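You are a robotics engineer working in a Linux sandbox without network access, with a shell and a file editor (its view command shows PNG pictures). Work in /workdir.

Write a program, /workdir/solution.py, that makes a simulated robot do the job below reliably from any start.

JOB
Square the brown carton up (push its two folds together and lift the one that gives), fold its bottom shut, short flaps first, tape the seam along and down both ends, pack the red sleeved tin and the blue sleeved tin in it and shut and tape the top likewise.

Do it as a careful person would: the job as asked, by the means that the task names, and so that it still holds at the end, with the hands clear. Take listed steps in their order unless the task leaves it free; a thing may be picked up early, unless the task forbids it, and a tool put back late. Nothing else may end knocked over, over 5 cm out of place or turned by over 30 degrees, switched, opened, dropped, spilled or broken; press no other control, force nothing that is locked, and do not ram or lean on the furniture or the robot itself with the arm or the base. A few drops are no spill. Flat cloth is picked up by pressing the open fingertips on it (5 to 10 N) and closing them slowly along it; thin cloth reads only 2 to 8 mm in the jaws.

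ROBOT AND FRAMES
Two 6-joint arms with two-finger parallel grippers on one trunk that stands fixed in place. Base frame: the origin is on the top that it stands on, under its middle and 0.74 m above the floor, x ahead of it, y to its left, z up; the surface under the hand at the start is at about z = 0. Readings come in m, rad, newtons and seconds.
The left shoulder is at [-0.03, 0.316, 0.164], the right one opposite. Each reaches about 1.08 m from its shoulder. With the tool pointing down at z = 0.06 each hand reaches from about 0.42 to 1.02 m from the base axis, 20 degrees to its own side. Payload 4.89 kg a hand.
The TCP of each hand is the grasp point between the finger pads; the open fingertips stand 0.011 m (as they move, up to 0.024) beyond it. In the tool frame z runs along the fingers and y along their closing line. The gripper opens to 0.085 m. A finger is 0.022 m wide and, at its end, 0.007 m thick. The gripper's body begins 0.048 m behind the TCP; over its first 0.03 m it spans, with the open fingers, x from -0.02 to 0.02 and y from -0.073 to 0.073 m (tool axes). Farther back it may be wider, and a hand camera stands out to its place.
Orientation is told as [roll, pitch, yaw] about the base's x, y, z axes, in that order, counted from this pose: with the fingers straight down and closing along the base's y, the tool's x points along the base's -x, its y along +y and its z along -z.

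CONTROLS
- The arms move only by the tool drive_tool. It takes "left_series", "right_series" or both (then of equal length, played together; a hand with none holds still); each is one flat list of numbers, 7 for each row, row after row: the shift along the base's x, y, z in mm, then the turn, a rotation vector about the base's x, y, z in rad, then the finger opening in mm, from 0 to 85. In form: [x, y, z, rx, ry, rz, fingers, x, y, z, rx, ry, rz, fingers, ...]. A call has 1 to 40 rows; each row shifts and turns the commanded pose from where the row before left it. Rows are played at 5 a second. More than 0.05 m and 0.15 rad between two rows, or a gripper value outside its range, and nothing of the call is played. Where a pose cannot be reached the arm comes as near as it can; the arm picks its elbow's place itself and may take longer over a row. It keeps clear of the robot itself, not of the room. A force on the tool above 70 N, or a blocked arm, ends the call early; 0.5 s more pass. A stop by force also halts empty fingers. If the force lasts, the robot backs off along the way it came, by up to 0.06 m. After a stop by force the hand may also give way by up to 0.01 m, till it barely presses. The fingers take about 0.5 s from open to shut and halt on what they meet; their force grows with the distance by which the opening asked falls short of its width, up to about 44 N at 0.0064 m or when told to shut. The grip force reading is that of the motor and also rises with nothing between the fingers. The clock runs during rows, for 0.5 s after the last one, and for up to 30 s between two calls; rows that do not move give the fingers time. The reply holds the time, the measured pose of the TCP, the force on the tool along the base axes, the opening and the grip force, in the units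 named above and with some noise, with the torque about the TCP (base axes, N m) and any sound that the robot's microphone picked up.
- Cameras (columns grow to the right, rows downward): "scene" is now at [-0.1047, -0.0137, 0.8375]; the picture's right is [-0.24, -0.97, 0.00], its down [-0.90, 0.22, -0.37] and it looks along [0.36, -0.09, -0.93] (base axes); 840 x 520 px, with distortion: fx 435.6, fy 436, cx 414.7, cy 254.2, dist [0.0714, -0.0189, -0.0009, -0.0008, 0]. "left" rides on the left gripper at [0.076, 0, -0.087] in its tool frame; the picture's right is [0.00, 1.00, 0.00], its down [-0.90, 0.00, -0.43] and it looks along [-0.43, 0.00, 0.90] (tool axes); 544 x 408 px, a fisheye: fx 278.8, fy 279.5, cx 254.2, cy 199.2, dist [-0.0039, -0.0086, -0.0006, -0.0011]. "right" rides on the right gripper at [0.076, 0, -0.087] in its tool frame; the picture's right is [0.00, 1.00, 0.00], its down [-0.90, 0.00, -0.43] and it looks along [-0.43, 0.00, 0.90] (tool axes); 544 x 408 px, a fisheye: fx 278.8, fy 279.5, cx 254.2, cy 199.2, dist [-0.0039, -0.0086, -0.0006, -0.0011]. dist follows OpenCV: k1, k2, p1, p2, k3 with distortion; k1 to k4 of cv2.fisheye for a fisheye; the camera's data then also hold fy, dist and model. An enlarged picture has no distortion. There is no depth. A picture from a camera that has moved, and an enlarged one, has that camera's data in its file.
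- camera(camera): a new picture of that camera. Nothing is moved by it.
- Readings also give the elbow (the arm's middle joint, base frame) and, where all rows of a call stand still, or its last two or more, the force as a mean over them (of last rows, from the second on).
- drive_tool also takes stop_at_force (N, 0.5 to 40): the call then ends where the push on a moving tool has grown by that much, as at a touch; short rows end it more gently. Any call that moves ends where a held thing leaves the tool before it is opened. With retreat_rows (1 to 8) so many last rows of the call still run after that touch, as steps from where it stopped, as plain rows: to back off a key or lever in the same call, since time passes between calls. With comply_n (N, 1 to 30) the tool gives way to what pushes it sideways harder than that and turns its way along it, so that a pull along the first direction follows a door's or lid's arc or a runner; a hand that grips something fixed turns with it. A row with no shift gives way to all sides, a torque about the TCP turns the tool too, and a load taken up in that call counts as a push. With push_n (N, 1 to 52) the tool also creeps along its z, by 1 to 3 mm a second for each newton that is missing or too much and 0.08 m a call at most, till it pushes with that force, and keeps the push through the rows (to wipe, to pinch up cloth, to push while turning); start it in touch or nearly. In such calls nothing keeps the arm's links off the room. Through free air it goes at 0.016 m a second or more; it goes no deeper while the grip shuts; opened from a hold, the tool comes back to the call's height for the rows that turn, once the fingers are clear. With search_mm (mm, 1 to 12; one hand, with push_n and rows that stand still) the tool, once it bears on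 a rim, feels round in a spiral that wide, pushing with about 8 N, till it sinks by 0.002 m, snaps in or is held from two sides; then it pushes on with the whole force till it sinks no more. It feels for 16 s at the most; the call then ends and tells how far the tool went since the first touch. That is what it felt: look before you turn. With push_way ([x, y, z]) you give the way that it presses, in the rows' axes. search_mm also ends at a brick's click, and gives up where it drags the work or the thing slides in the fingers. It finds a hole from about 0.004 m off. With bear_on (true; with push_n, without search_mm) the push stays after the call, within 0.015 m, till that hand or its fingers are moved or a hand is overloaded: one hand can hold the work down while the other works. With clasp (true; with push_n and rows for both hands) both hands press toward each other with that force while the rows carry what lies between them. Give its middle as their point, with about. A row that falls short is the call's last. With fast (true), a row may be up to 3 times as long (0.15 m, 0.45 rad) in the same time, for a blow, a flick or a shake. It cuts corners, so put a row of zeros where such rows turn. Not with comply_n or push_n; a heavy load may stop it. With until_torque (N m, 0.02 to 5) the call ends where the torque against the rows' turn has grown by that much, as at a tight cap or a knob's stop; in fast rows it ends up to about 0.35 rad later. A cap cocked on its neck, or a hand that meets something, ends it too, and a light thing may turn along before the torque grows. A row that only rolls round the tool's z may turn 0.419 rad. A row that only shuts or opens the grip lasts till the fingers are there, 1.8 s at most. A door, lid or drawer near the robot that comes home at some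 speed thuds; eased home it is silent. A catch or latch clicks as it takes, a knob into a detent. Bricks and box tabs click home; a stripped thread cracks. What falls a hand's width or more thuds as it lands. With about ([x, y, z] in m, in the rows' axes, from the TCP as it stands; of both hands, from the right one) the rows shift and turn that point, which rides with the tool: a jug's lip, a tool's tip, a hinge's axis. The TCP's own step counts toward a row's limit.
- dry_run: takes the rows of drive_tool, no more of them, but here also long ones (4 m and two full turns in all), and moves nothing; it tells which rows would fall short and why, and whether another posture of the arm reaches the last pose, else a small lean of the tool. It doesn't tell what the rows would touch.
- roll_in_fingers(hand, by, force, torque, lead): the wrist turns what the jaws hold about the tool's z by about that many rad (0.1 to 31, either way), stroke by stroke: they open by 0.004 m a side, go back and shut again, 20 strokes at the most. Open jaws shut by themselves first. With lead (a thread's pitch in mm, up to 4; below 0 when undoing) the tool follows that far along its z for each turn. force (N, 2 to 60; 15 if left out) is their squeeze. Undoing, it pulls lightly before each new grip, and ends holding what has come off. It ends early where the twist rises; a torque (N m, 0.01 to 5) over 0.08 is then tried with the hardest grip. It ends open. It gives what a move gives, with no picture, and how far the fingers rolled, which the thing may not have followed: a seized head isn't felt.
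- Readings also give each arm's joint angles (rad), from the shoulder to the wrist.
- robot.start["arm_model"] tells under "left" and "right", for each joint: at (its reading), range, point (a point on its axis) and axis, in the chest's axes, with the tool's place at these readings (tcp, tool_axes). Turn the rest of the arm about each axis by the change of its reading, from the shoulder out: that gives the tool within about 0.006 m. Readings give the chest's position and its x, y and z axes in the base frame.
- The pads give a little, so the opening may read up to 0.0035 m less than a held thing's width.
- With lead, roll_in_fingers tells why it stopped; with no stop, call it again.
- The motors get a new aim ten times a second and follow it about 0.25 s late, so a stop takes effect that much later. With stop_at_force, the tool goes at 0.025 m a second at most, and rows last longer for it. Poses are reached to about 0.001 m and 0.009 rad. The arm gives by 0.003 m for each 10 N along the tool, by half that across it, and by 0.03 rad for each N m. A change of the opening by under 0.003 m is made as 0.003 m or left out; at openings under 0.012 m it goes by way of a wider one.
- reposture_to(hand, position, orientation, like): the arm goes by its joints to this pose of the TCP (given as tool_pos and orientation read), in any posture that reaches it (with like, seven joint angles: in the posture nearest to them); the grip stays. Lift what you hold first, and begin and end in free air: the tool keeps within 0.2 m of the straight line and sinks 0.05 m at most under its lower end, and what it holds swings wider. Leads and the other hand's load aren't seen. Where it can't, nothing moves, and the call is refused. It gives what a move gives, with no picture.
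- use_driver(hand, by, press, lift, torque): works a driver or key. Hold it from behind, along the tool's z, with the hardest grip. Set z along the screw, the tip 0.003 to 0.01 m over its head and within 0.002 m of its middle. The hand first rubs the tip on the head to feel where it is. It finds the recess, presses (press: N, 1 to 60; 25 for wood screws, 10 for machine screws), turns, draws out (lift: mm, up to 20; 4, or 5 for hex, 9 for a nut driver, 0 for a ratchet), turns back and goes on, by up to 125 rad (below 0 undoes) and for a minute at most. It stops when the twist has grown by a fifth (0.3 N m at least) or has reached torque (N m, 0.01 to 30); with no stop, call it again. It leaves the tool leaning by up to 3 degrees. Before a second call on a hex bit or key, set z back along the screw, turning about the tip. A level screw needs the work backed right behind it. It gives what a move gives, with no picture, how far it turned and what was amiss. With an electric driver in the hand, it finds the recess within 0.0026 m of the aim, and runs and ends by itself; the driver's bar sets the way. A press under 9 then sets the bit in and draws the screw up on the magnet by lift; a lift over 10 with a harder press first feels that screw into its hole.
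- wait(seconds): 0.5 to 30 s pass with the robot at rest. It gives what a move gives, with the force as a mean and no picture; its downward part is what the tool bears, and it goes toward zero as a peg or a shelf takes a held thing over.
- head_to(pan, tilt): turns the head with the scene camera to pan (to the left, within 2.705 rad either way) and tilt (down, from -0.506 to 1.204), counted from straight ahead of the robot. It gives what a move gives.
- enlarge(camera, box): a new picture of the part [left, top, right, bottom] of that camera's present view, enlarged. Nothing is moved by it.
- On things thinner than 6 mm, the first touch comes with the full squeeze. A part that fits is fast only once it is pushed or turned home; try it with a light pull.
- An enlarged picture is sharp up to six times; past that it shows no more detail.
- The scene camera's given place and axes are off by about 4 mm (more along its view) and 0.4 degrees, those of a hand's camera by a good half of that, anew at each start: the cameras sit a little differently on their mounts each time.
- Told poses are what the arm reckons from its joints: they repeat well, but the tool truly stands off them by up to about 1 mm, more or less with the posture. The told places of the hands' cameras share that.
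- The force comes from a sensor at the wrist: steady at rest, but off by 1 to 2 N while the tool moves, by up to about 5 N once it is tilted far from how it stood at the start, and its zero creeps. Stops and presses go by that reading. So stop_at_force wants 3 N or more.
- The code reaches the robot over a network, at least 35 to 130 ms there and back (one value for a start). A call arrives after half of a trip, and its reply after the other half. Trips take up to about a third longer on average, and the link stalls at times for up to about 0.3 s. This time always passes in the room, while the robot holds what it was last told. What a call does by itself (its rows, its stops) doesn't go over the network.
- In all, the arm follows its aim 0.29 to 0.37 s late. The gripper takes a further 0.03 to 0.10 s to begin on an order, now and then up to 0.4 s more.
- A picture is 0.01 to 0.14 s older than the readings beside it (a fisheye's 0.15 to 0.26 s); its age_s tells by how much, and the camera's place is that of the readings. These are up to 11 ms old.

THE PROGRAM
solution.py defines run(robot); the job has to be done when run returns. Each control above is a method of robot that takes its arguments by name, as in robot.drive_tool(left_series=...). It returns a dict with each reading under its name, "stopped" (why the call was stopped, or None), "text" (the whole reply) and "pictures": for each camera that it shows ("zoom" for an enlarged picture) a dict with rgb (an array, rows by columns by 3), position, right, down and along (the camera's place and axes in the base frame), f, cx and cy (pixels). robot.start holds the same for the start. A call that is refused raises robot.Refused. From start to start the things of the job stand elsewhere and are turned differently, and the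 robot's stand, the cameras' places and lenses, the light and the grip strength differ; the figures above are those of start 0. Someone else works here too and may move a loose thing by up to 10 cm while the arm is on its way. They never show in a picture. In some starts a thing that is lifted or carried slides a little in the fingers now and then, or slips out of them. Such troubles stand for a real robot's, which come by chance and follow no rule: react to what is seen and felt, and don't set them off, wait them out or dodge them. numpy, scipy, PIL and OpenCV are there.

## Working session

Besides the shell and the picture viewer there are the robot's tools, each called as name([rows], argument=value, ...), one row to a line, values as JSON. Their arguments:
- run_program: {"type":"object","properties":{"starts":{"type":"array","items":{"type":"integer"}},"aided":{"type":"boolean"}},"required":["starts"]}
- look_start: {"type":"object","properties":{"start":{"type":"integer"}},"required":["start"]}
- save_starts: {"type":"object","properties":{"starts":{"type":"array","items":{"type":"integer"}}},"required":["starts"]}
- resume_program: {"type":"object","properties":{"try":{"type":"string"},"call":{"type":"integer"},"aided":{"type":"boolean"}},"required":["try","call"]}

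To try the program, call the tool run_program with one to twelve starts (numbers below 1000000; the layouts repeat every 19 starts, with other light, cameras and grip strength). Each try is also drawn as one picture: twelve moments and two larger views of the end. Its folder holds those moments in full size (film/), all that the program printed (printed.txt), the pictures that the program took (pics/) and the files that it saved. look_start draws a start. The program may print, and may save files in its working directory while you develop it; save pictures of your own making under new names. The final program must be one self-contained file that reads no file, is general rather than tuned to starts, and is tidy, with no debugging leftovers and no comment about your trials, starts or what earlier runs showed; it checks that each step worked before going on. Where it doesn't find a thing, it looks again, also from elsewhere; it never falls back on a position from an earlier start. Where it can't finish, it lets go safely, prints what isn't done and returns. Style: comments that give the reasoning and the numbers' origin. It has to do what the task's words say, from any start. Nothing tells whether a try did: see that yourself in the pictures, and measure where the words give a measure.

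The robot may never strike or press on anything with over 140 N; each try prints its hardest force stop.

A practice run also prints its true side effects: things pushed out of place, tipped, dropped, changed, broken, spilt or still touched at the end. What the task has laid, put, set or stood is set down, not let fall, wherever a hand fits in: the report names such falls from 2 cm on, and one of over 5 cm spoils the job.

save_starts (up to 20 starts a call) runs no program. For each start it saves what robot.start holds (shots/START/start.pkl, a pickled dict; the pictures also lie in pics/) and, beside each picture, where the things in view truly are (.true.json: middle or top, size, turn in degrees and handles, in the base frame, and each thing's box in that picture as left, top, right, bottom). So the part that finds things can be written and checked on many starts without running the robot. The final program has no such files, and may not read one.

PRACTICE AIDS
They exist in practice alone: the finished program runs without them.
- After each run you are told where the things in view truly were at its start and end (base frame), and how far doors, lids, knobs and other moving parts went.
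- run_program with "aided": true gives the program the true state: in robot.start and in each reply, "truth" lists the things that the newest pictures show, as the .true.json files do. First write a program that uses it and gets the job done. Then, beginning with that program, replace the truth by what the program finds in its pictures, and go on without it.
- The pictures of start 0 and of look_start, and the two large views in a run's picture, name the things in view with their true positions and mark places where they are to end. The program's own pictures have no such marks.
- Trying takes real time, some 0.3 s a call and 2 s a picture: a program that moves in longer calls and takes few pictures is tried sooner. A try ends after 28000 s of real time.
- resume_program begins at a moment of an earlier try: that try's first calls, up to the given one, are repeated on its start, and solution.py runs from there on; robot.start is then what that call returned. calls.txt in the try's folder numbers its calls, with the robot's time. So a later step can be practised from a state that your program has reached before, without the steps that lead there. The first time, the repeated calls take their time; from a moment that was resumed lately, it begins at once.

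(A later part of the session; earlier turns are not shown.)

```bash
cd /workdir; python - <<'E'
import json
for l in open('runs/084_start40/truth.jsonl'):
    l=json.loads(l)
    if l['call'] in (198,): print(l['call'],[(t['name'],t.get('now'),t.get('centre'),t.get('yaw')) for t in l['truth']])
E
python dev/pics.py 084_start40 2 700 198:250,0,600,220 203:250,0,600,220; sed -n 235,398p src/b_arm.py; grep -h roller runs/078_start190/log.txt | head -12
```

```text
198 [('brown carton', None, [0.329, -0.442, 0.126], -135.0), ('red sleeved tin', None, [0.041, -0.13, 0.021], -45.0), ('blue sleeved tin', None, [0.147, -0.132, 0.021], 137.0), ('brown carton right bottom flap', 90.0, [0.337, -0.542, 0.173], None), ('brown carton front bottom flap', 90.3, [0.355, -0.469, 0.177], None), ('brown carton back bottom flap', 90.3, [0.409, -0.525, 0.177], None), ('brown carton right wall', 89.3, [0.31, -0.569, 0.126], None), ('red tape gun', None, [0.436, -0.42, 0.339], 90.0), ('brown carton left bottom flap', 90.0, [0.427, -0.452, 0.173], None), ('brown carton back wall', 90.7, [0.436, -0.552, 0.126], None), ('brown carton right top flap', -0.0, [0.31, -0.569, 0.041], None), ('brown carton left wall', 89.3, [0.454, -0.425, 0.126], None), ('brown carton front top flap', 1.2, [0.329, -0.442, 0.038], None), ('brown carton back top flap', 0.9, [0.436, -0.551, 0.038], None), ('brown carton left top flap', 0.1, [0.454, -0.425, 0.041], None), ('thumb nut', None, [0.324, -0.305, 0.018], -90.0)]
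        for move, move.balls, move.room in zip(moves, balls, room):
            move.arm, move.opening = arm, opening
        return room

    @staticmethod
    def merit(room):
        """Room counts up to PLENTY; earlier moves in a list are liked a little better."""
        return np.where(room > 0, np.minimum(room, PLENTY) - np.linspace(0, 0.006, len(room)), -np.inf)

    def choose(self, arm, moves, opening, load=NO_LOAD, work=None, beside=None):
        """The roomiest of the moves."""
        room = self.rate(arm, moves, opening, load, work, beside)
        if not (room > 0).any():
            raise Trouble(f"the {arm.side} arm has no room to work on the {work}")
        return moves[self.merit(room).argmax()]

    def choose_arm(self, arms, moves, opening, work):
        """The roomiest of the moves, made by whichever of these arms has more room for it."""
        arm = max(arms, key=lambda arm: self.merit(self.rate(arm, moves, opening, work=work)).max(initial=-1))
        return self.choose(arm, moves, opening, work=work)

    def choose_pair(self, left_moves, left_opening, right_moves, right_opening, work):
        """The roomiest pair of moves for both hands at once."""
        left_merit = self.merit(self.rate(self.left, left_moves, left_opening, work=work, beside=NO_LOAD))
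        right_room = self.rate(self.right, right_moves, right_opening, work=work, beside=NO_LOAD)
        rights = [move for move in right_moves if move.room > 0]
        best, pair = -np.inf, None
        for k in np.argsort(-left_merit)[:12] if rights else ():
            room = np.minimum(right_room[right_room > 0], left_moves[k].room)
            room = np.minimum(room, room_between(np.array([move.balls for move in rights]), left_moves[k].balls))
            merit = self.merit(room) - 0.006 * k / len(left_moves)
            if merit.max() > best:
                best, pair, least = merit.max(), (left_moves[k], rights[merit.argmax()]), room[merit.argmax()]
        if pair is None:
            raise Trouble(f"the arms have no room to work on the {work} together")
        pair[0].room = pair[1].room = least
        return pair

    def drive(self, paths, step=0.045, swing=0.14, guard=None, settle=False):
        """Take hands through lists of poses in step, at most `step` m and `swing` rad a row.

        With `guard` (N) an unexpected touch ends the move. `settle` ends it with still rows, so
        that the force is read as a mean.
        """
        rows = {arm: [arm.aim] for arm in paths}
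        for k in range(max(map(len, paths.values()))):
            goals = {arm: path[min(k, len(path) - 1)] for arm, path in paths.items()}
            count = int(max((apart(rows[arm][-1], goal) / np.array([step, swing])).max()
                            for arm, goal in goals.items()) - 1e-6) + 1
            for arm, goal in goals.items():
                rows[arm] += [blend(rows[arm][-1], goal, (n + 1) / count) for n in range(count)]
        series = {}
        for arm, poses in rows.items():
            poses += poses[-1:] * 3 * settle
            series[arm] = np.array([[*(b[:3, 3] - a[:3, 3]) * 1000, *twist(a, b), arm.opening * 1000]
                                    for a, b in zip(poses, poses[1:])])
        for first in range(0, max(map(len, series.values())), 40):
            call = {f"{arm.side}_series": part[first:first + 40].ravel().tolist() for arm, part in series.items()}
            reply = self.robot.drive_tool(**call, **({"stop_at_force": guard} if guard else {}))
            self.note(reply)
            for arm, poses in rows.items():
                arm.aim = poses[min(first + 40, len(poses) - 1)]
                short, cut_off = apart(arm.aim, arm.tool)[0], f"{arm.side} hand out of reach" in reply["text"]
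                if reply["stopped"] or cut_off:
                    arm.aim = arm.tool   # after either, the controller goes on from where the tool is
                if short > (0.004 if cut_off else 0.02) and not reply["stopped"]:
                    raise Trouble(f"the {arm.side} arm fell short")
            if any(f"{arm.side} hand): the held thing left" in str(reply["stopped"]) and not len(arm.load) for arm in paths):
                # Card that both fingers only pushed on can count as held; that is no reason to stop.
                row = first + int(re.search(r"row (\d+)", reply["stopped"])[1])
                return self.drive({arm: poses[row:] for arm, poses in rows.items()}, step, swing, guard, settle)
            if reply["stopped"]:
                raise Trouble(f"a move was stopped ({reply['stopped']})")

    def grip(self, arm, opening):
        arm.opening = opening
        self.drive({arm: [arm.aim]}, settle=True)

    def wait(self, seconds):
        self.note(self.robot.wait(seconds=seconds))

    def press(self, arm, direction, force, give, unloaded):
        """Creep until the tool pushes with `force` N; it yields by `give` m per N; `unloaded` reads as none."""
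        for _ in range(8):
            missing = force - (unloaded - arm.force) @ direction
            if abs(missing) < 0.3 + 0.11 * force:
                return
            self.drive({arm: [pose(direction * np.clip(missing * give, -0.006, 0.006)) @ arm.aim]}, 0.003, settle=True)
        raise Trouble(f"the {arm.side} hand found nothing to press on")

    def lower(self, arm, goal, guard, early=0.015):
        """Go down to a pose, or to a touch up to `early` short of it: what a hand holds may have slid."""
        try:
            self.drive({arm: [goal]}, 0.005, guard=guard)
        except Trouble:
            if apart(arm.tool, goal)[0] > early:
                raise

    def withdraw(self):
        """Take the hands off whatever they are at: steep or loaded ones straight up, others back along themselves."""
        paths = {}
        for arm in self.arms:
            way = Z if len(arm.load) or arm.tool[2, 2] < -cos(20) else -arm.tool[:3, 2]
            moves = [Move([pose(way * distance) @ arm.aim]) for distance in (0, 0.04, 0.08, 0.14, 0.2)]
            paths[arm] = moves[np.minimum(self.rate(arm, moves, arm.width, arm.load, beside=NO_LOAD), PLENTY).argmax()].poses
        with suppress(Trouble):   # what counts is that the way on is found from wherever they get to
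            self.drive(paths, 0.015)

    def way_to(self, arm, goal, opening):
        """Tool poses that take an arm through free air to the joint angles `goal`."""
        other = self.other(arm).balls()

        def clearance(joints):
            balls, own = arm.body(joints, max(opening, arm.width), arm.load)
            room = np.stack([self.room_at(balls), balls[..., 2] - balls[..., 3]])[..., BALL_COUNTS[0]:]   # from things, and from the table
            room[..., np.argmax(BALL_PART == FINGERS) - BALL_COUNTS[0]:] -= 0.008   # the fingertips outreach their balls, and a load may slide
            # A wrist over its own base would leave the first joint's angle open for the controller.
            reach = (UPPER_ARM * np.sin(joints[:, 1]) + FOREARM * np.sin(joints[:, 1] + joints[:, 2])
                     + WRIST * np.cos(joints[:, 1] + joints[:, 2] - joints[:, 3]))
            return np.column_stack([room[0], own, room_between(balls, other), reach - 0.05, room[1]])

        if clearance(goal[None])[0, :-len(arm.load) or None].min() < -0.025:   # the table holds up a load that would hang lower
            raise Trouble(f"the {arm.side} arm's goal is not free")
        corners = find_path(clearance, arm.joints, goal, np.full(6, 0.7), 0.018)
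        poses = [arm.tool]
        for a, b in zip(corners, corners[1:]):
            joints = np.linspace(a, b, int(np.abs(b - a).max() / 0.01) + 2)
            fine, paces = arm.shape(joints)[0], np.clip(clearance(joints).min(1) / 0.025, 0.4, 1)   # slower where it is tight
            for this, following, pace in zip(fine, fine[1:], paces):
                if (apart(poses[-1], following) > pace * np.array([0.044, 0.135])).any():
                    poses.append(this)
            poses += [fine[-1]] * 2   # a still row keeps the arm from cutting the corner
        return poses[1:]

    def travel(self, arm, goal, opening=None, staying=None):
        """Go through free air to a tool pose. The other arm makes way first, unless it is staying."""
        if staying is None:
            self.fold_back(self.other(arm))
        arm.opening = arm.opening if opening is None else opening
        poses = self.way_to(arm, arm.solve(goal)[0], arm.opening)
        # Counting the rows from where the tool is, rather than from its aim, cancels the arm's sag.
        arm.aim = arm.tool
        self.drive({arm: poses[:-1] + [goal]})
        arm.aim = arm.tool

    def begin(self, *moves, staying=None):
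        """Bring the hands to the first poses of their moves."""
        for move in moves:
            self.travel(move.arm, move.poses[0], move.opening, staying)
            staying = move.arm

    def play(self, moves, first, last, *pace, **options):
        """Drive the poses from `first` up to `last` of one move, or of two together."""
        self.drive({move.arm: move.poses[first:last] for move in moves}, *pace, **options)

    def fold_back(self, *arms):
        """Take arms out of the way and out of the scene camera's view."""
        for arm in sorted(arms, key=lambda arm: -arm.tool[2, 3]):
            if np.abs(arm.joints - arm.folded_back)[:5].max() > 0.1:
                poses = self.way_to(arm, arm.folded_back, arm.opening)
                arm.aim = arm.tool
                self.drive({arm: poses})


  GUN IN HAND roller off [ 2.8158 -0.     -4.1141] pitch 1.5
      roller [-114.8    3.5  130.7] F [-6.2  0.3 -1.1]
      roller [-114.3    4.1  152.4] F [-5.6  0.4 -1.2]
      roller [-112.9    3.5  178.1] F [-5.9  0.4  3.1]
      roller [-95.2   2.4 189.5] F [-0.7 -0.3 11.1]
      roller [-70.1   3.2 189.8] F [-1.8  0.5 10. ]
      roller [-50.5   2.8 189.8] F [ 0.3  1.5 11. ]
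      roller [-21.1   3.  189.7] F [-0.6 -0.   8.8]
      roller [ 18.8   2.4 189.3] F [-1.   0.4  8.1]
      roller [ 59.1   3.2 189.4] F [-0.4  1.2  7.6]
      roller [114.6   2.  169.5] F [ 2.6 -0.5  0.5]
      roller [113.4   2.5 170.4] F [ 5.5 -0.8  1. ]
```

View /workdir/v/a.png

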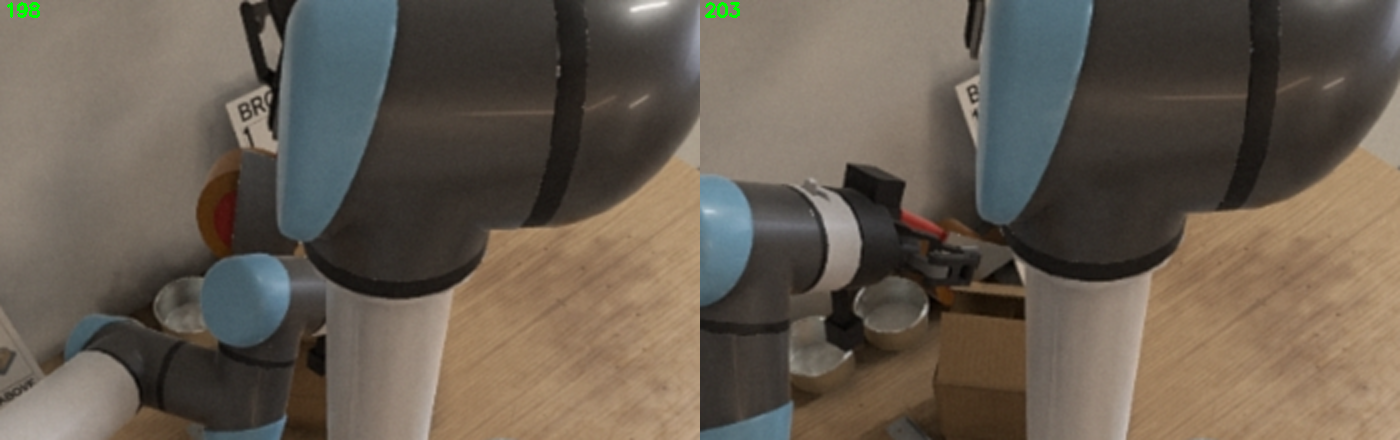

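```bash
cd /workdir; cat > /tmp/q3.py <<'E'
import sys; sys.path.insert(0,'/workdir/dev')
from see import *
def reps(r):
    g=open(r+'/replies.pkl','rb')
    while True:
        try: yield pickle.load(g)
        except EOFError: return
last=None
for k,name,rep in reps('runs/084_start40'):
    if k==197:
        j=job_at('084_start40',6,197); tool=j.right.tool; gun=tool@S.inverse(S.TAPING_GRIPS['right'])
        print(S.apply(gun,[0,0,0.029]),S.apply(gun,S.ROLLER),gun[:3,:3]); print(rep['text'])
    if k==198: print([t for t in rep['truth'] if 'gun' in t['name'] or 'inside' in t['name'] or t['name']=='brown carton'])
    if 186<=k<=200: print(k,rep.get('heard'))
E
python /tmp/q3.py; cat dev/spy.py | sed -n 95,140p
```

```text
186 None
187 None
188 None
189 None
190 None
191 None
192 None
193 None
194 None
195 None
196 None
[ 0.451 -0.435  0.336] [ 0.432 -0.451  0.188] [[ 0.125  0.731  0.67 ]
 [ 0.119  0.66  -0.742]
 [-0.985  0.173 -0.005]]
time: 626.8
left_tool_pos: [0.3446, -0.5268, 0.1932]
left_orientation: [0.0, -0.969, -1.438]
left_wrist_force: [-0.5, 2.1, 14.7]
left_mean force: [-0.27, 2.15, 14.6]
left_wrist_torque: [-0.26, 0.13, 0.11]
left_grip_width: 0.0858
left_grip_force: 0.7
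left_joint angles: [1.068, 0.998, 0.0, 0.949, 2.883, 1.269, -0.216]
left_elbow: [0.2262, 0.1029, 0.3939]
right_tool_pos: [0.4317, -0.4562, 0.3939]
right_orientation: [0.249, 0.792, -0.658]
right_wrist_force: [1.3, 1.8, 6.9]
right_mean force: [1.27, 1.71, 6.89]
right_wrist_torque: [-0.09, 0.11, 0.11]
right_grip_width: 0.0218
right_grip_force: 28.5
right_joint angles: [-0.648, 0.058, 0.0, 1.408, 0.675, 1.314, 0.007]
right_elbow: [0.084, -0.4292, 0.588]
left joints allow a turn about the tool's z of: [2.793, -3.142]
chest position: [-0.0001, -0.0, 0.1641]
chest axes: [[1.0, 0.0, 0.0002], [0.0, 1.0, -0.0004], [-0.0002, 0.0004, 1.0]]
head pan, tilt: [-0.7, 1.061]
197 None
[{'name': 'brown carton', 'centre': [0.329, -0.442, 0.126], 'size': [0.2, 0.101, 0.004], 'yaw': -135.0, 'tilt': 90, 'foot_top_z': [0.076, 0.177]}, {'name': 'red tape gun', 'centre': [0.436, -0.42, 0.339], 'size': [0.307, 0.125, 0.058], 'yaw': 90.0, 'tilt': 101, 'foot_top_z': [0.174, 0.504], 'handles': [[0.424, -0.456, 0.426]]}]
198 None
199 None
200 thud
    first=0
    if globals().get('STATE') and robot.start['time']>0:
        import base64,zlib
        first,n,(d,blocks,clutter,mount,pan,*more,arms)=_pickle.loads(zlib.decompress(base64.b64decode(STATE)))
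        REPLAY.update(_pickle.loads(zlib.decompress(base64.b64decode(REPLIES))))
        if not globals().get('AFTER'): robot.start=more[0]
        job=dev_job(robot); SPY.n,job.cell.blocks,job.cell.clutter,job.eyes.mount,(job.eyes.turned,job.eyes.turns,w)=n,blocks,clutter,mount,pan; job.plan.give_work_to(getattr(job,w)); job.__dict__.update(d)
        job.box=job.box and _ub(job.box); job.shapes=[_ub(b) for b in job.shapes]; job.rolling_site=job.rolling_site and _ub(job.rolling_site)
        for a,(a.aim,a.opening,a.load) in zip(job.cell.arms,arms): pass
        if more[1]: job.eyes.overview=Picture.__new__(Picture); job.eyes.overview.__dict__.update(more[1])
        if globals().get('AFTER'):
            for a in job.cell.arms: a.aim=a.tool; a.opening=a.width
            AFTER(job)
    else: job=dev_job(robot)
    t0=_time.time(); done=[]
    steps=[('survey',job.survey),('plan',job.choose_sites)]+[(s[0],partial(job.accomplish,s[1:])) for s in job.steps()]
    try:
        for k,(what,step) in list(enumerate(steps))[first:globals().get('LAST')]:
            _pickle.dump((k,SPY.n,_state(job)),open('state%02d.pkl'%k,'wb')); SPY.step=what
            log('STEP %d %s real %.0f'%(k,what,_time.time()-t0)); done.append('%d@%d'%(k,SPY.n)); step()
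            if k==1: log('  sites W',_mm(job.folding_site),'T',_mm(job.turning_site),job.sense,'S',_mm(job.squaring_site),_mm(job.rolling_site.frame))
        _pickle.dump((k+1,SPY.n,_state(job)),open('state%02d.pkl'%(k+1),'wb')); print('done')
    except Trouble as e:
        print('GAVE UP in',k,what,':',e,[(x.name,x.lineno) for x in _tb.extract_tb(e.__traceback__)][1:])
        try: SPY.camera(camera='scene',debug=True)
        except Exception: pass
    print('steps',' '.join(done[-3:]),'real %.0f'%(_time.time()-t0))
```

```bash
cd /workdir; for r in runs/07[3-8]_start*; do g=$(python - <<E
import pickle,re
best=0
try:
    t=open('$r/log.txt').read()
    print(' '.join('%s/%s'%(m[1].split()[-1][:5],m[2]) for m in re.finditer(r'roller off \[([^\]]*?) *\] pitch (\S+)',t)),end='')
except Exception as e: print(e)
E
); echo -n "$g | "; done; echo
```

```text
-1.42/0.2 | 3.776/-1.6 4.761/-3.5 | -2.20/-1.8 -2.10/-1.9 | 6.362/-2.0 7.212/-2.0 | -1.00/-2.1 -2.83/-0.8 | -8.01/3.6 -3.99/1.5 | 1.640/-0.1 1.725/0.2 | -0.20/-2.1 -2.21/-1.4 | 1.692/-0.5 1.832/-0.4 | 3.815/-0.9 5.085/-1.6 | -5.47/0.9 -7.63/1.3 | 3.213/-2.5 -10.5/2.3 | -3.10/-0.5 -11.0/2.6 -10.3/2.5 |  | 2.201/-3.4 | 5.705/-1.9 2.809/-1.5 |  | 3.492/0.5 1.325/1.4 | -25.7/6.8 -4.38/0.8 | -8.03/1.7 -9.66/2.3 | -16.3/4.7 -10.3/3.2 | -8.16/1.4 -2.97/-0.1 | 3.073/-2.7 0.960/-2.5 | -3.81/-0.8 -4.52/-0.1 | -22.3/5.0 -9.36/-0.3 | 50.35/-15.9 53.87/-16.9 5.048/-1.5 4.185/-1.7 | -0.33/0.9 -2.86/1.5 0.189/1.4 | 3.670/-1.3 5.297/-1.7 | -10.8/0.9 |  | -7.30/0.9 -16.7/3.3 | -7.78/1.6 -14.8/3.8 |  | -9.33/4.0 -12.0/7.1 | -11.0/3.2 -13.8/4.6 | -6.55/1.9 -5.31/1.4 -3.79/0.7 | -4.79/0.1 -4.14/-0.5 | -3.64/0.5 -3.23/1.3 | -2.76/1.3 3.838/-0.9 | -0.84/-1.3 -16.4/3.8 | -7.74/3.5 -8.50/3.7 | -4.95/-1.0 -5.63/0.1 | -3.69/0.9 -0.28/0.3 | -3.73/3.0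 -4.44/3.2 | -50.1/10.4 -5.63/2.0 -2.49/1.1 | 1.863/1.9 7.303/0.7 | -2.94/2.8 -4.09/3.1 -35.2/9.4 -2.32/1.8 -4.64/3.4 | -27.5/7.2 -28.0/6.8 | [Errno 2] No such file or directory: 'runs/077_start2/log.txt' | -4.11/1.5 -2.19/0.4 |  | -10.3/3.4 -7.36/2.6 0.538/0.8 -1.61/1.4 -1.67/0.9 -2.79/0.9 | -15.9/4.8 -13.6/4.3 | 8.571/-2.4 8.075/-3.0 | -0.20/-0.6 -3.67/0.6 | -1.95/-0.3 -41.8/9.7 | -5.84/1.2 -9.58/2.9 | -0.89/0.8 -3.00/1.2 | -2.91/-0.8 -10.0/2.5 | 1.121/-1.1 -13.8/3.9 | -13.5/3.8 -16.4/3.8 | 
```

```bash
cd /workdir; sed -n 1,236p src/b_arm.py
```

```text
# ------------------------------------------------------------------------------------------- arms

SHUT, OPEN = 0.0, 0.085
NO_LOAD = np.zeros((0, 4))
TOOL_DOWN = np.diag([-1.0, 1.0, -1.0])   # the tool's axes where roll, pitch and yaw read zero

# The right arm's lengths and ranges, as in the robot's arm_model; the left one is its mirror image.
SHOULDER = np.array([0.06, -0.42, 0.164])
UPPER_ARM, FOREARM, SIDE_STEP, WRIST, HAND = 0.425, 0.392, 0.134, 0.1, 0.242
JOINT_LOW = np.array([-2.967, -1.658, 0.035, -1.152, 0.25, -3.054])   # 5th: off the wrist's singularity
JOINT_HIGH = np.array([2.967, 1.955, 2.862, 4.765, 2.89, 3.054])
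FOLDED_BACK = np.array([0.1, -0.8, 1.9, 1.6, 2.1, 0.0])   # out of the scene camera's view of the table
FOLDED_UP = np.array([0.1, -0.6, 1.4, 1.2, 2.1, 0.0])     # the same, for the part in front of its own base

# An arm as capsules: base, shoulder, upper arm, elbow, forearm, three wrist parts, the gripper's
# links, its fingertips, the camera and the block opposite it. Against the room each is a row of balls.
RADII = np.array([0.06, 0.06, 0.05, 0.055, 0.038, 0.04, 0.04, 0.04, 0.024, 0.012, 0.02, 0.026])
LINKS, FINGERS = 8, 9
BALL_COUNTS = [2, 2, 8, 3, 9, 4, 4, 4, 5, 4, 2, 1]
BALL_PART = np.repeat(np.arange(len(RADII)), BALL_COUNTS)
BALL_SHARE = np.concatenate([np.linspace(0, 1, count) for count in BALL_COUNTS])[:, None]
# Parts that can meet, with the gap at which the controller starts to hold them apart.
PAIR_A, PAIR_B, PAIR_GAP = map(np.array, zip(
    *[(a, b, 0.038 if a < LINKS else 0.032 if a == LINKS else 0.022) for a in range(5, 12) for b in range(3)],
    *[(a, b, {7: 0.046, LINKS: 0.056}.get(a, 0.03)) for a in range(7, 12) for b in (3, 4)], (4, 0, 0.03), (4, 1, 0.03)))
PADDING = np.where(BALL_PART < LINKS, 0.018, 0.0025)   # against the other arm; the grippers may come nearer
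# The head's post, its foot and its bracket, as capsules.
POST_FROM = np.array([[0, 0, 0.1], [0, 0, 0], [0.05, 0, 0.09]])
POST_TO = np.array([[-0.12, 0, 0.8], [0, 0, 0.05], [-0.06, 0, 0.09]])
POST_RADII = np.array([0.03, 0.055, 0.03])
MOUNTS = [(pose(foot * (X + Y)), np.array([half, half, height]))   # where the post and the arms stand on the table
          for foot, half, height in ((0 * Z, 0.05, 0.02), (SHOULDER, 0.085, 0.06), (SHOULDER * [1, -1, 1], 0.085, 0.06))]


def fingertip(rotation, opening, towards):
    """In the tool frame, the point of the fingertips that lies farthest in a direction."""
    reach = np.interp(opening, [0, 0.03, 0.05, 0.07, 0.085], [0.024, 0.0236, 0.0215, 0.017, 0.011])
    corners = np.array([[x, side * (opening / 2 + y), reach]
                        for x in (-0.011, 0.011) for y in (0, 0.007) for side in (1, -1)])
    along = corners @ rotation.T @ towards
    return corners[along > along.max() - 1e-4].mean(0)


def touching(point, rotation, opening, towards):
    """The tool pose whose fingertips, pushing in a direction, just touch a point."""
    return placed(fingertip(rotation, opening, towards), point, rotation)


def leaning(away, lean, camera):
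    """A hand that comes from above, its wrist leant in the direction `away`, its camera on one side."""
    return axes(-Z * cos(lean) - away * sin(lean), camera)


class Arm:
    """One arm: its geometry, its last readings and what it was last told."""

    def __init__(self, side):
        self.side = side
        self.mirror = np.diag([1, -1 if side == "left" else 1, 1, 1.0])
        self.lowest_joints, self.folded_back = JOINT_LOW.copy(), FOLDED_BACK
        self.aim = None             # the commanded pose; rows are steps from it
        self.opening = OPEN
        self.load = NO_LOAD         # what the hand holds, as balls in the tool frame

    def read(self, reply):
        def reading(name):
            return np.array(reply[f"{self.side}_{name}"])

        self.tool = pose(reading("tool_pos"), Rotation.from_euler("xyz", reading("orientation")).as_matrix() @ TOOL_DOWN)
        self.joints = np.delete(reading("joint angles"), 2)   # the third of the seven is a dummy
        self.force, self.torque, self.width = reading("wrist_force"), reading("wrist_torque"), reading("grip_width")

    def solve(self, tools):
        """Joint angles for tool poses (elbow up, wrist unflipped), and which of the poses are in reach."""
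        tools = self.mirror @ tools @ self.mirror
        x, z = tools[..., :3, 0], tools[..., :3, 2]
        wrist = tools[..., :3, 3] - HAND * z - SHOULDER
        radius = norm(wrist[..., :2])
        pan = wrapped(np.arctan2(wrist[..., 1], wrist[..., 0]) - np.arcsin(np.minimum(SIDE_STEP / radius, 1)), 2 * np.pi)
        ahead = np.stack([np.cos(pan), np.sin(pan), 0 * pan], -1)
        bend = np.arccos(np.clip(dot(z, np.cross(Z, ahead)), -1, 1))
        pitch = np.arctan2(-dot(z, ahead), -z[..., 2])
        link = ahead * np.cos(pitch)[..., None] - Z * np.sin(pitch)[..., None]
        out, up = dot(wrist - WRIST * link, ahead), (wrist - WRIST * link)[..., 2]
        cosine = (out ** 2 + up ** 2 - UPPER_ARM ** 2 - FOREARM ** 2) / (2 * UPPER_ARM * FOREARM)
        elbow = np.arccos(np.clip(cosine, -1, 1))
        lift = np.arctan2(out, up) - np.arctan2(FOREARM * np.sin(elbow), UPPER_ARM + FOREARM * np.cos(elbow))
        middle = (JOINT_LOW[3] + JOINT_HIGH[3]) / 2
        nod = middle + wrapped(lift + elbow - pitch - middle, 2 * np.pi)
        roll = np.arctan2(dot(np.cross(x, link), z), -dot(link, x))
        return np.stack([pan, lift, elbow, nod, bend, roll], -1), (radius > SIDE_STEP) & (np.abs(cosine) < 1)

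    def shape(self, joints, opening=OPEN):
        """The tool poses at these joint angles, and both ends of each capsule."""
        pan, lift, elbow, nod, bend, roll = (joints[..., k, None] for k in range(6))
        ahead = X * np.cos(pan) + Y * np.sin(pan)
        aside = np.cross(Z, ahead)
        upper = Z * np.cos(lift) + ahead * np.sin(lift)
        fore = Z * np.cos(lift + elbow) + ahead * np.sin(lift + elbow)
        pitch = lift + elbow - nod
        link = ahead * np.cos(pitch) - Z * np.sin(pitch)
        z = aside * np.cos(bend) - (Z * np.cos(pitch) + ahead * np.sin(pitch)) * np.sin(bend)
        x = -link * np.cos(roll) - np.cross(z, link) * np.sin(roll)
        base = SHOULDER + 0 * ahead
        knee = base + 0.007 * aside + UPPER_ARM * upper
        first = knee + FOREARM * fore
        second = first + (SIDE_STEP - 0.007) * aside
        third = second + WRIST * link
        tools = np.zeros(joints.shape[:-1] + (4, 4))
        tools[..., :3, :], tools[..., 3, 3] = np.stack([x, np.cross(z, x), z, third + HAND * z], -1), 1
        tip = opening / 2 + 0.003
        capsules = [(base - 0.1 * Z, base + 0.02 * Z), (base + 0.038 * aside, base + 0.158 * aside),
                    (base + 0.138 * aside, base + 0.138 * aside + 0.4 * upper),
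                    (knee + 0.02 * aside, knee + 0.14 * aside), (knee + 0.01 * fore, knee + 0.39 * fore),
                    (first - 0.02 * aside, first + 0.12 * aside), (second - 0.01 * link, second + 0.11 * link),
                    (third - 0.02 * z, third + 0.11 * z)]
        capsules += [(apply(tools, a), apply(tools, b)) for a, b in (
            ([0, -0.05, -0.05], [0, 0.05, -0.05]), ([0, -tip, 0.002], [0, tip, 0.002]),
            ([0.05, 0, -0.112], [0.083, 0, -0.1]), ([-0.04, 0, -0.103], [-0.04, 0, -0.103]))]
        starts, ends = (np.stack(points, -2) @ self.mirror[:3, :3] for points in zip(*capsules))
        return self.mirror @ tools @ self.mirror, starts, ends

    def body(self, joints, opening, load):
        """The arm with its load as balls, and its room from its own parts, the post and its joints' ends."""
        tools, a, b = self.shape(joints, opening)
        own = segment_distance(a[..., PAIR_A, :], b[..., PAIR_A, :], a[..., PAIR_B, :], b[..., PAIR_B, :])
        own = (own - RADII[PAIR_A] - RADII[PAIR_B] - PAIR_GAP).min(-1)
        centres = np.concatenate([a[..., BALL_PART, :] * (1 - BALL_SHARE) + b[..., BALL_PART, :] * BALL_SHARE,
                                  apply(tools, load[:, :3])], -2)
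        radii = np.concatenate([RADII[BALL_PART], load[:, 3]]) + 0 * centres[..., 0]
        post = segment_distance(centres[..., None, :], centres[..., None, :], POST_FROM, POST_TO) - POST_RADII
        held = centres[..., len(BALL_PART):, None, :]   # the controller does not keep this off the arm's first links
        links = segment_distance(held, held, a[..., None, :3, :], b[..., None, :3, :]) - RADII[:3] - load[:, 3:] - 0.01
        limits = np.minimum(joints - self.lowest_joints, JOINT_HIGH - joints).min(-1) * 0.2   # 0.05 rad counts as 1 cm
        stretch = (1 - np.cos(joints[..., 2])) * UPPER_ARM * FOREARM / (UPPER_ARM + FOREARM)   # the reach that is left
        # The arm's own shape is known better than the room's, so a third of the room will do there.
        room = np.min([3 * own, limits, stretch, (post.min(-1) - radii).min(-1), links.min((-1, -2), initial=1)], 0)
        return np.concatenate([centres, radii[..., None]], -1), room

    def balls(self):
        return self.body(self.joints, self.width, self.load)[0]


def room_between(balls, others):
    """For each set of one arm's balls, its room from the other arm's. Balls beyond the arm's own are its load."""
    return ball_distance(*(part + np.pad(PADDING, (0, part.shape[-2] - len(PADDING)), "edge")[:, None] * [0, 0, 0, 1] for part in (balls, others)))


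class Move:
    """One way to do something with one hand: the tool's poses, and whatever names that way."""

    def __init__(self, poses, way=None):
        self.poses, self.way = list(poses), way
        self.arm = self.opening = self.balls = self.room = None   # known once it has been rated
        self.moved = NO_LOAD   # the balls of a thing that it moves along


MAP_LOW, MAP_STEP, MAP_SHAPE = np.array([-0.2, -1.2]), 0.005, (190, 380)   # the table map's corner, cell, x by y
CLUTTER_HEIGHT = 0.035   # of trays and the like on the bench; moves keep more room over them where they can
LOOSE_HEIGHT = 0.06      # the tins and the gun are no taller
ENOUGH, PLENTY = 0.012, 0.02   # room with which to stop searching, and beyond which a move gets no better
AT_ONCE = 200   # moves that are rated together


def map_value(table_map, points):
    cell = np.clip(np.rint((points[..., :2] - MAP_LOW) / MAP_STEP).astype(int), 0, np.array(MAP_SHAPE) - 1)
    return table_map[cell[..., 0], cell[..., 1]]


def map_of(balls):
    """Each map cell's distance from where these balls come low enough to meet a thing on the table; below 0 there."""
    taken = np.zeros(MAP_SHAPE, np.uint8)
    for x, y, z, radius in balls[balls[:, 2] - balls[:, 3] < LOOSE_HEIGHT]:
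        across = max(0.012, np.sqrt(radius ** 2 - max(z - LOOSE_HEIGHT, 0) ** 2))
        cv2.circle(taken, np.rint(([x, y] - MAP_LOW) / MAP_STEP).astype(int)[::-1].tolist(), round(across / MAP_STEP), 1, -1)
    taken = cv2.morphologyEx(taken, cv2.MORPH_CLOSE, np.ones((7, 7)))   # the balls sample the moves with gaps
    return (distance_transform_edt(taken == 0) - distance_transform_edt(taken)) * MAP_STEP


class Cell:
    """Both arms in their room: chooses among moves, finds ways and drives."""

    def __init__(self, robot):
        self.robot = robot
        self.left, self.right = self.arms = Arm("left"), Arm("right")
        self.blocks = {"mounts": MOUNTS}      # by name, lists of (pose, half sizes) to keep clear of
        self.clutter = np.zeros(MAP_SHAPE)    # each map cell's distance from anything but bare table
        self.heard = ""
        self.note(robot.start)
        for arm in self.arms:
            arm.aim = arm.tool

    def note(self, reply):
        for arm in self.arms:
            arm.read(reply)
        self.heard += str(reply.get("heard") or "")

    def other(self, arm):
        return self.right if arm is self.left else self.left

    def room_at(self, balls, skip=()):
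        """Each ball's room from the clutter and from all blocks but those named."""
        centres = balls[..., :3]
        room = np.hypot(map_value(self.clutter, centres), np.maximum(centres[..., 2] - CLUTTER_HEIGHT, 0))
        for name, blocks in self.blocks.items():
            for block in () if name in skip else blocks:
                room = np.minimum(room, block_distance(centres, *block))
        return room - balls[..., 3]

    def arm_room(self, arm, joints, opening, load, work=None):
        """An arm's balls and least room at these joint angles; its gripper and load may touch `work`."""
        balls, own = arm.body(joints, opening, load)
        part = np.concatenate([BALL_PART, np.full(len(load), FINGERS)])
        room = self.room_at(balls, [work])
        room = np.where(part == FINGERS, room + 0.01, np.minimum(room, balls[..., 2] - balls[..., 3] + 0.01))
        for block in self.blocks.get(work, ()):   # the work's place is known well, so less room will do
            near = block_distance(balls[..., :3], *block) - balls[..., 3] + 0.01
            room = np.where((part == LINKS) | (part == FINGERS), room, np.minimum(room, near))
        return balls, np.minimum(own, room[..., part > 0].min(-1))   # the base cannot give way

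    def rate(self, arm, moves, opening, load=NO_LOAD, work=None, beside=None):
        """Note each move's least room and the arm's balls along it, and return the rooms.

        `beside` are the other arm's balls meanwhile; without them it counts as folded back.
        """
        if not 0 < len(moves) <= AT_ONCE:
            return in_parts(lambda part: self.rate(arm, part, opening, load, work, beside), moves, AT_ONCE)
        joints, reached = arm.solve(np.array([move.poses for move in moves]))
        balls, room = self.arm_room(arm, joints, opening, load, work)
        smooth = np.abs(np.diff(joints, axis=1)).max((1, 2), initial=0) < 2.5   # no joint has to go round
        room = np.where(reached.all(1) & smooth, room.min(1), -1)
        beside = self.other(arm).body(self.other(arm).folded_back, OPEN, NO_LOAD)[0] if beside is None else beside
        if len(beside) and (room > 0).any():
            room[room > 0] = np.minimum(room[room > 0], room_between(balls[room > 0], beside))
        for move, move.balls, move.room in zip(moves, balls, room):
            move.arm, move.opening = arm, opening
```

```bash
cd /workdir; cat > /tmp/e092.py <<'E'
exec(open('/tmp/ed1.py').read())
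cut('e_job.py','def reaching(place, grip):','def gun_pose(','''def rising(place, grip):
    """The tool until a gripped thing leaves the table. Held so far back, the gun would pivot if lifted flat, so the right hand stands it on its nose."""
    nose = X * (ROLLER[0] + ROLLER_RADIUS)
    return [place @ placed(nose, nose, turn(Y, angle)) @ grip for angle in sweep(0, 60 * is_near(grip, TAPING_GRIPS["right"], 0.02, 15), 10)]


def reaching(place, grip):
    """The tool lined up before a grip, at it, and lifted."""
    return [lined_up(place @ grip, grip), place @ grip, raised(rising(place, grip)[-1], 0.05)]


''')
sub('e_job.py','''        self.held[arm.side], arm.load = (name, grip, self.places[name]), load_of(name, grip)
        self.forget(name)
        self.cell.drive({arm: [raised(arm.aim, 0.05)]}, 0.015)
''','''        place = self.places[name]
        self.held[arm.side], arm.load = (name, grip, place), load_of(name, grip)
        self.forget(name)
        self.cell.drive({arm: rising(place, grip) + reaching(place, grip)[2:]}, 0.015, 0.08)
''')
sub('e_job.py','''        self.cell.travel(arm, raised(place @ grip, 0.05))
        self.cell.lower(arm, place @ grip, 15, 0.035)
''','''        *tilts, touch = rising(place, grip)
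        self.cell.travel(arm, raised(touch, 0.05))
        self.cell.lower(arm, touch, 15, 0.035)
        if tilts:
            self.cell.drive({arm: tilts[::-1]}, 0.015, 0.08)
''')
E
python /tmp/e092.py; grep -n "def sweep" -A5 src/a_geo.py; export OMP_NUM_THREADS=1; time python dev/kmock.py 2 | cut -c1-400; python dev/build.py dev 083_start40 6
```

```text
141:def sweep(first, last, step):
142-    """Both ends and even steps of at most `step` between them."""
143-    return np.linspace(first, last, int(np.ceil(abs(last - first) / step)) + 1)
144-
145-
146-def in_parts(function, items, size):
2  OK sim 1086 cpu 90 n25 {'steer': 4}  W[0.37,-0.48,65.0] S[0.36,-0.51,-96.0,-0.61] T[0.39,-0.42,5.0]+1 39s ['gunway20'] {'it bottom up': 4, 'the box over': 6, 's long flaps': 6} [('tape the bottom', ['tape', 'fold_back'], (-0.002, 'w2-Oupper', 'left'))]
resume 083_start40 call 160
real	1m30.899s
user	1m29.808s
sys	0m0.947s
```

resume_program(try="083_start40", call=160, aided=true)

```text
start 40: the program ran to its end; ended at 780 s after 104 calls; force stops 0; side effects: none; picture: runs/085_start40/film.png
truly, at the start (base frame, m): red sleeved tin middle [0.213, -0.409, 0.021], turned -15.0 degrees; brown carton inside top [0.135, -0.673, 0.079], turned -44.0 degrees; blue sleeved tin middle [0.483, -0.457, 0.021], turned -83.0 degrees; leaflet middle [0.597, 0.05, 0.133], turned -90.0 degrees; flat strap middle [0.466, 0.05, 0.015], turned -90.0 degrees; flat strap middle [0.418, 0.05, 0.015], turned -90.0 degrees; tack pin middle [0.324, -0.205, 0.025], turned -90.0 degrees; end handle middle [0.425, -0.218, 0.009], turned -90.0 degrees; tack pin middle [0.324, -0.25, 0.025], turned -90.0 degrees; tack pin middle [0.281, -0.205, 0.025], turned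 -90.0 degrees; red tape gun middle [0.268, -0.961, 0.029], turned 17.0 degrees; end handle middle [0.425, -0.293, 0.009], turned -90.0 degrees; tack pin middle [0.281, -0.25, 0.025], turned -90.0 degrees; round pie tin middle [0.62, -0.27, 0.023], turned -90.0 degrees; tack pin middle [0.238, -0.205, 0.025], turned -90.0 degrees; brown carton back bottom flap middle [0.212, -0.809, 0.011], turned to 0.0 degrees (shut 90.0, open 0.0)
truly, at the end (base frame, m): brown carton middle [0.313, -0.427, 0.127], turned -133.0 degrees; red sleeved tin middle [0.041, -0.13, 0.021], turned -45.0 degrees; brown carton inside top [0.369, -0.48, 0.171], turned -133.0 degrees; blue sleeved tin middle [0.147, -0.132, 0.021], turned 137.0 degrees
truly, parts that move: brown carton back bottom flap turns from 90 (shut) to 0 (open) degrees: 0 at the start, 0 to 90.3 on the way, 90.1 at the end; brown carton front bottom flap turns from 90 (shut) to 0 (open) degrees: 51.4 at the start, 50.5 to 90.3 on the way, 90 at the end; brown carton right bottom flap turns from 90 (shut) to 0 (open) degrees: 88 at the start, 87.5 to 90 on the way, 89.8 at the end; brown carton right wall turns from 90 (shut) to 0 (open) degrees: 88.9 at the start, 88.9 to 89.5 on the way, 89.4 at the end; brown carton back wall turns from 90 (shut) to 0 (open) degrees: 91.1 at the start, 90.5 to 91.1 on the way, 90.6 at the end; brown carton right top flap turns from 90 (shut) to 0 (open) degrees: -0 at the start, -0 to -0 on the way, -0 at the end; brown carton left bottom flap turns from 90 (shut) to 0 (open) degrees: 87.9 at the start, 87.4 to 90 on the way, 89.8 at the end; brown carton front top flap turns from 90 (shut) to 0 (open) degrees: 1.3 at the start, 0 to 1.7 on the way, 1.2 at the end
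Letting go and looking again: the left arm fell short.
Letting go and looking again: the right arm has no room to work on the gun.
Letting go and looking again: the right arm has no room to work on the gun.
Letting go and looking again: the right arm has no room to work on the gun.
Letting go and looking again: the right arm has no room to work on the gun.
Letting go and looking again: the right arm has no room to work on the gun.
GAVE UP in 6 tape the bottom : it did not work in 6 tries [('accomplish', 2510)]
steps 6@160 real 292
```

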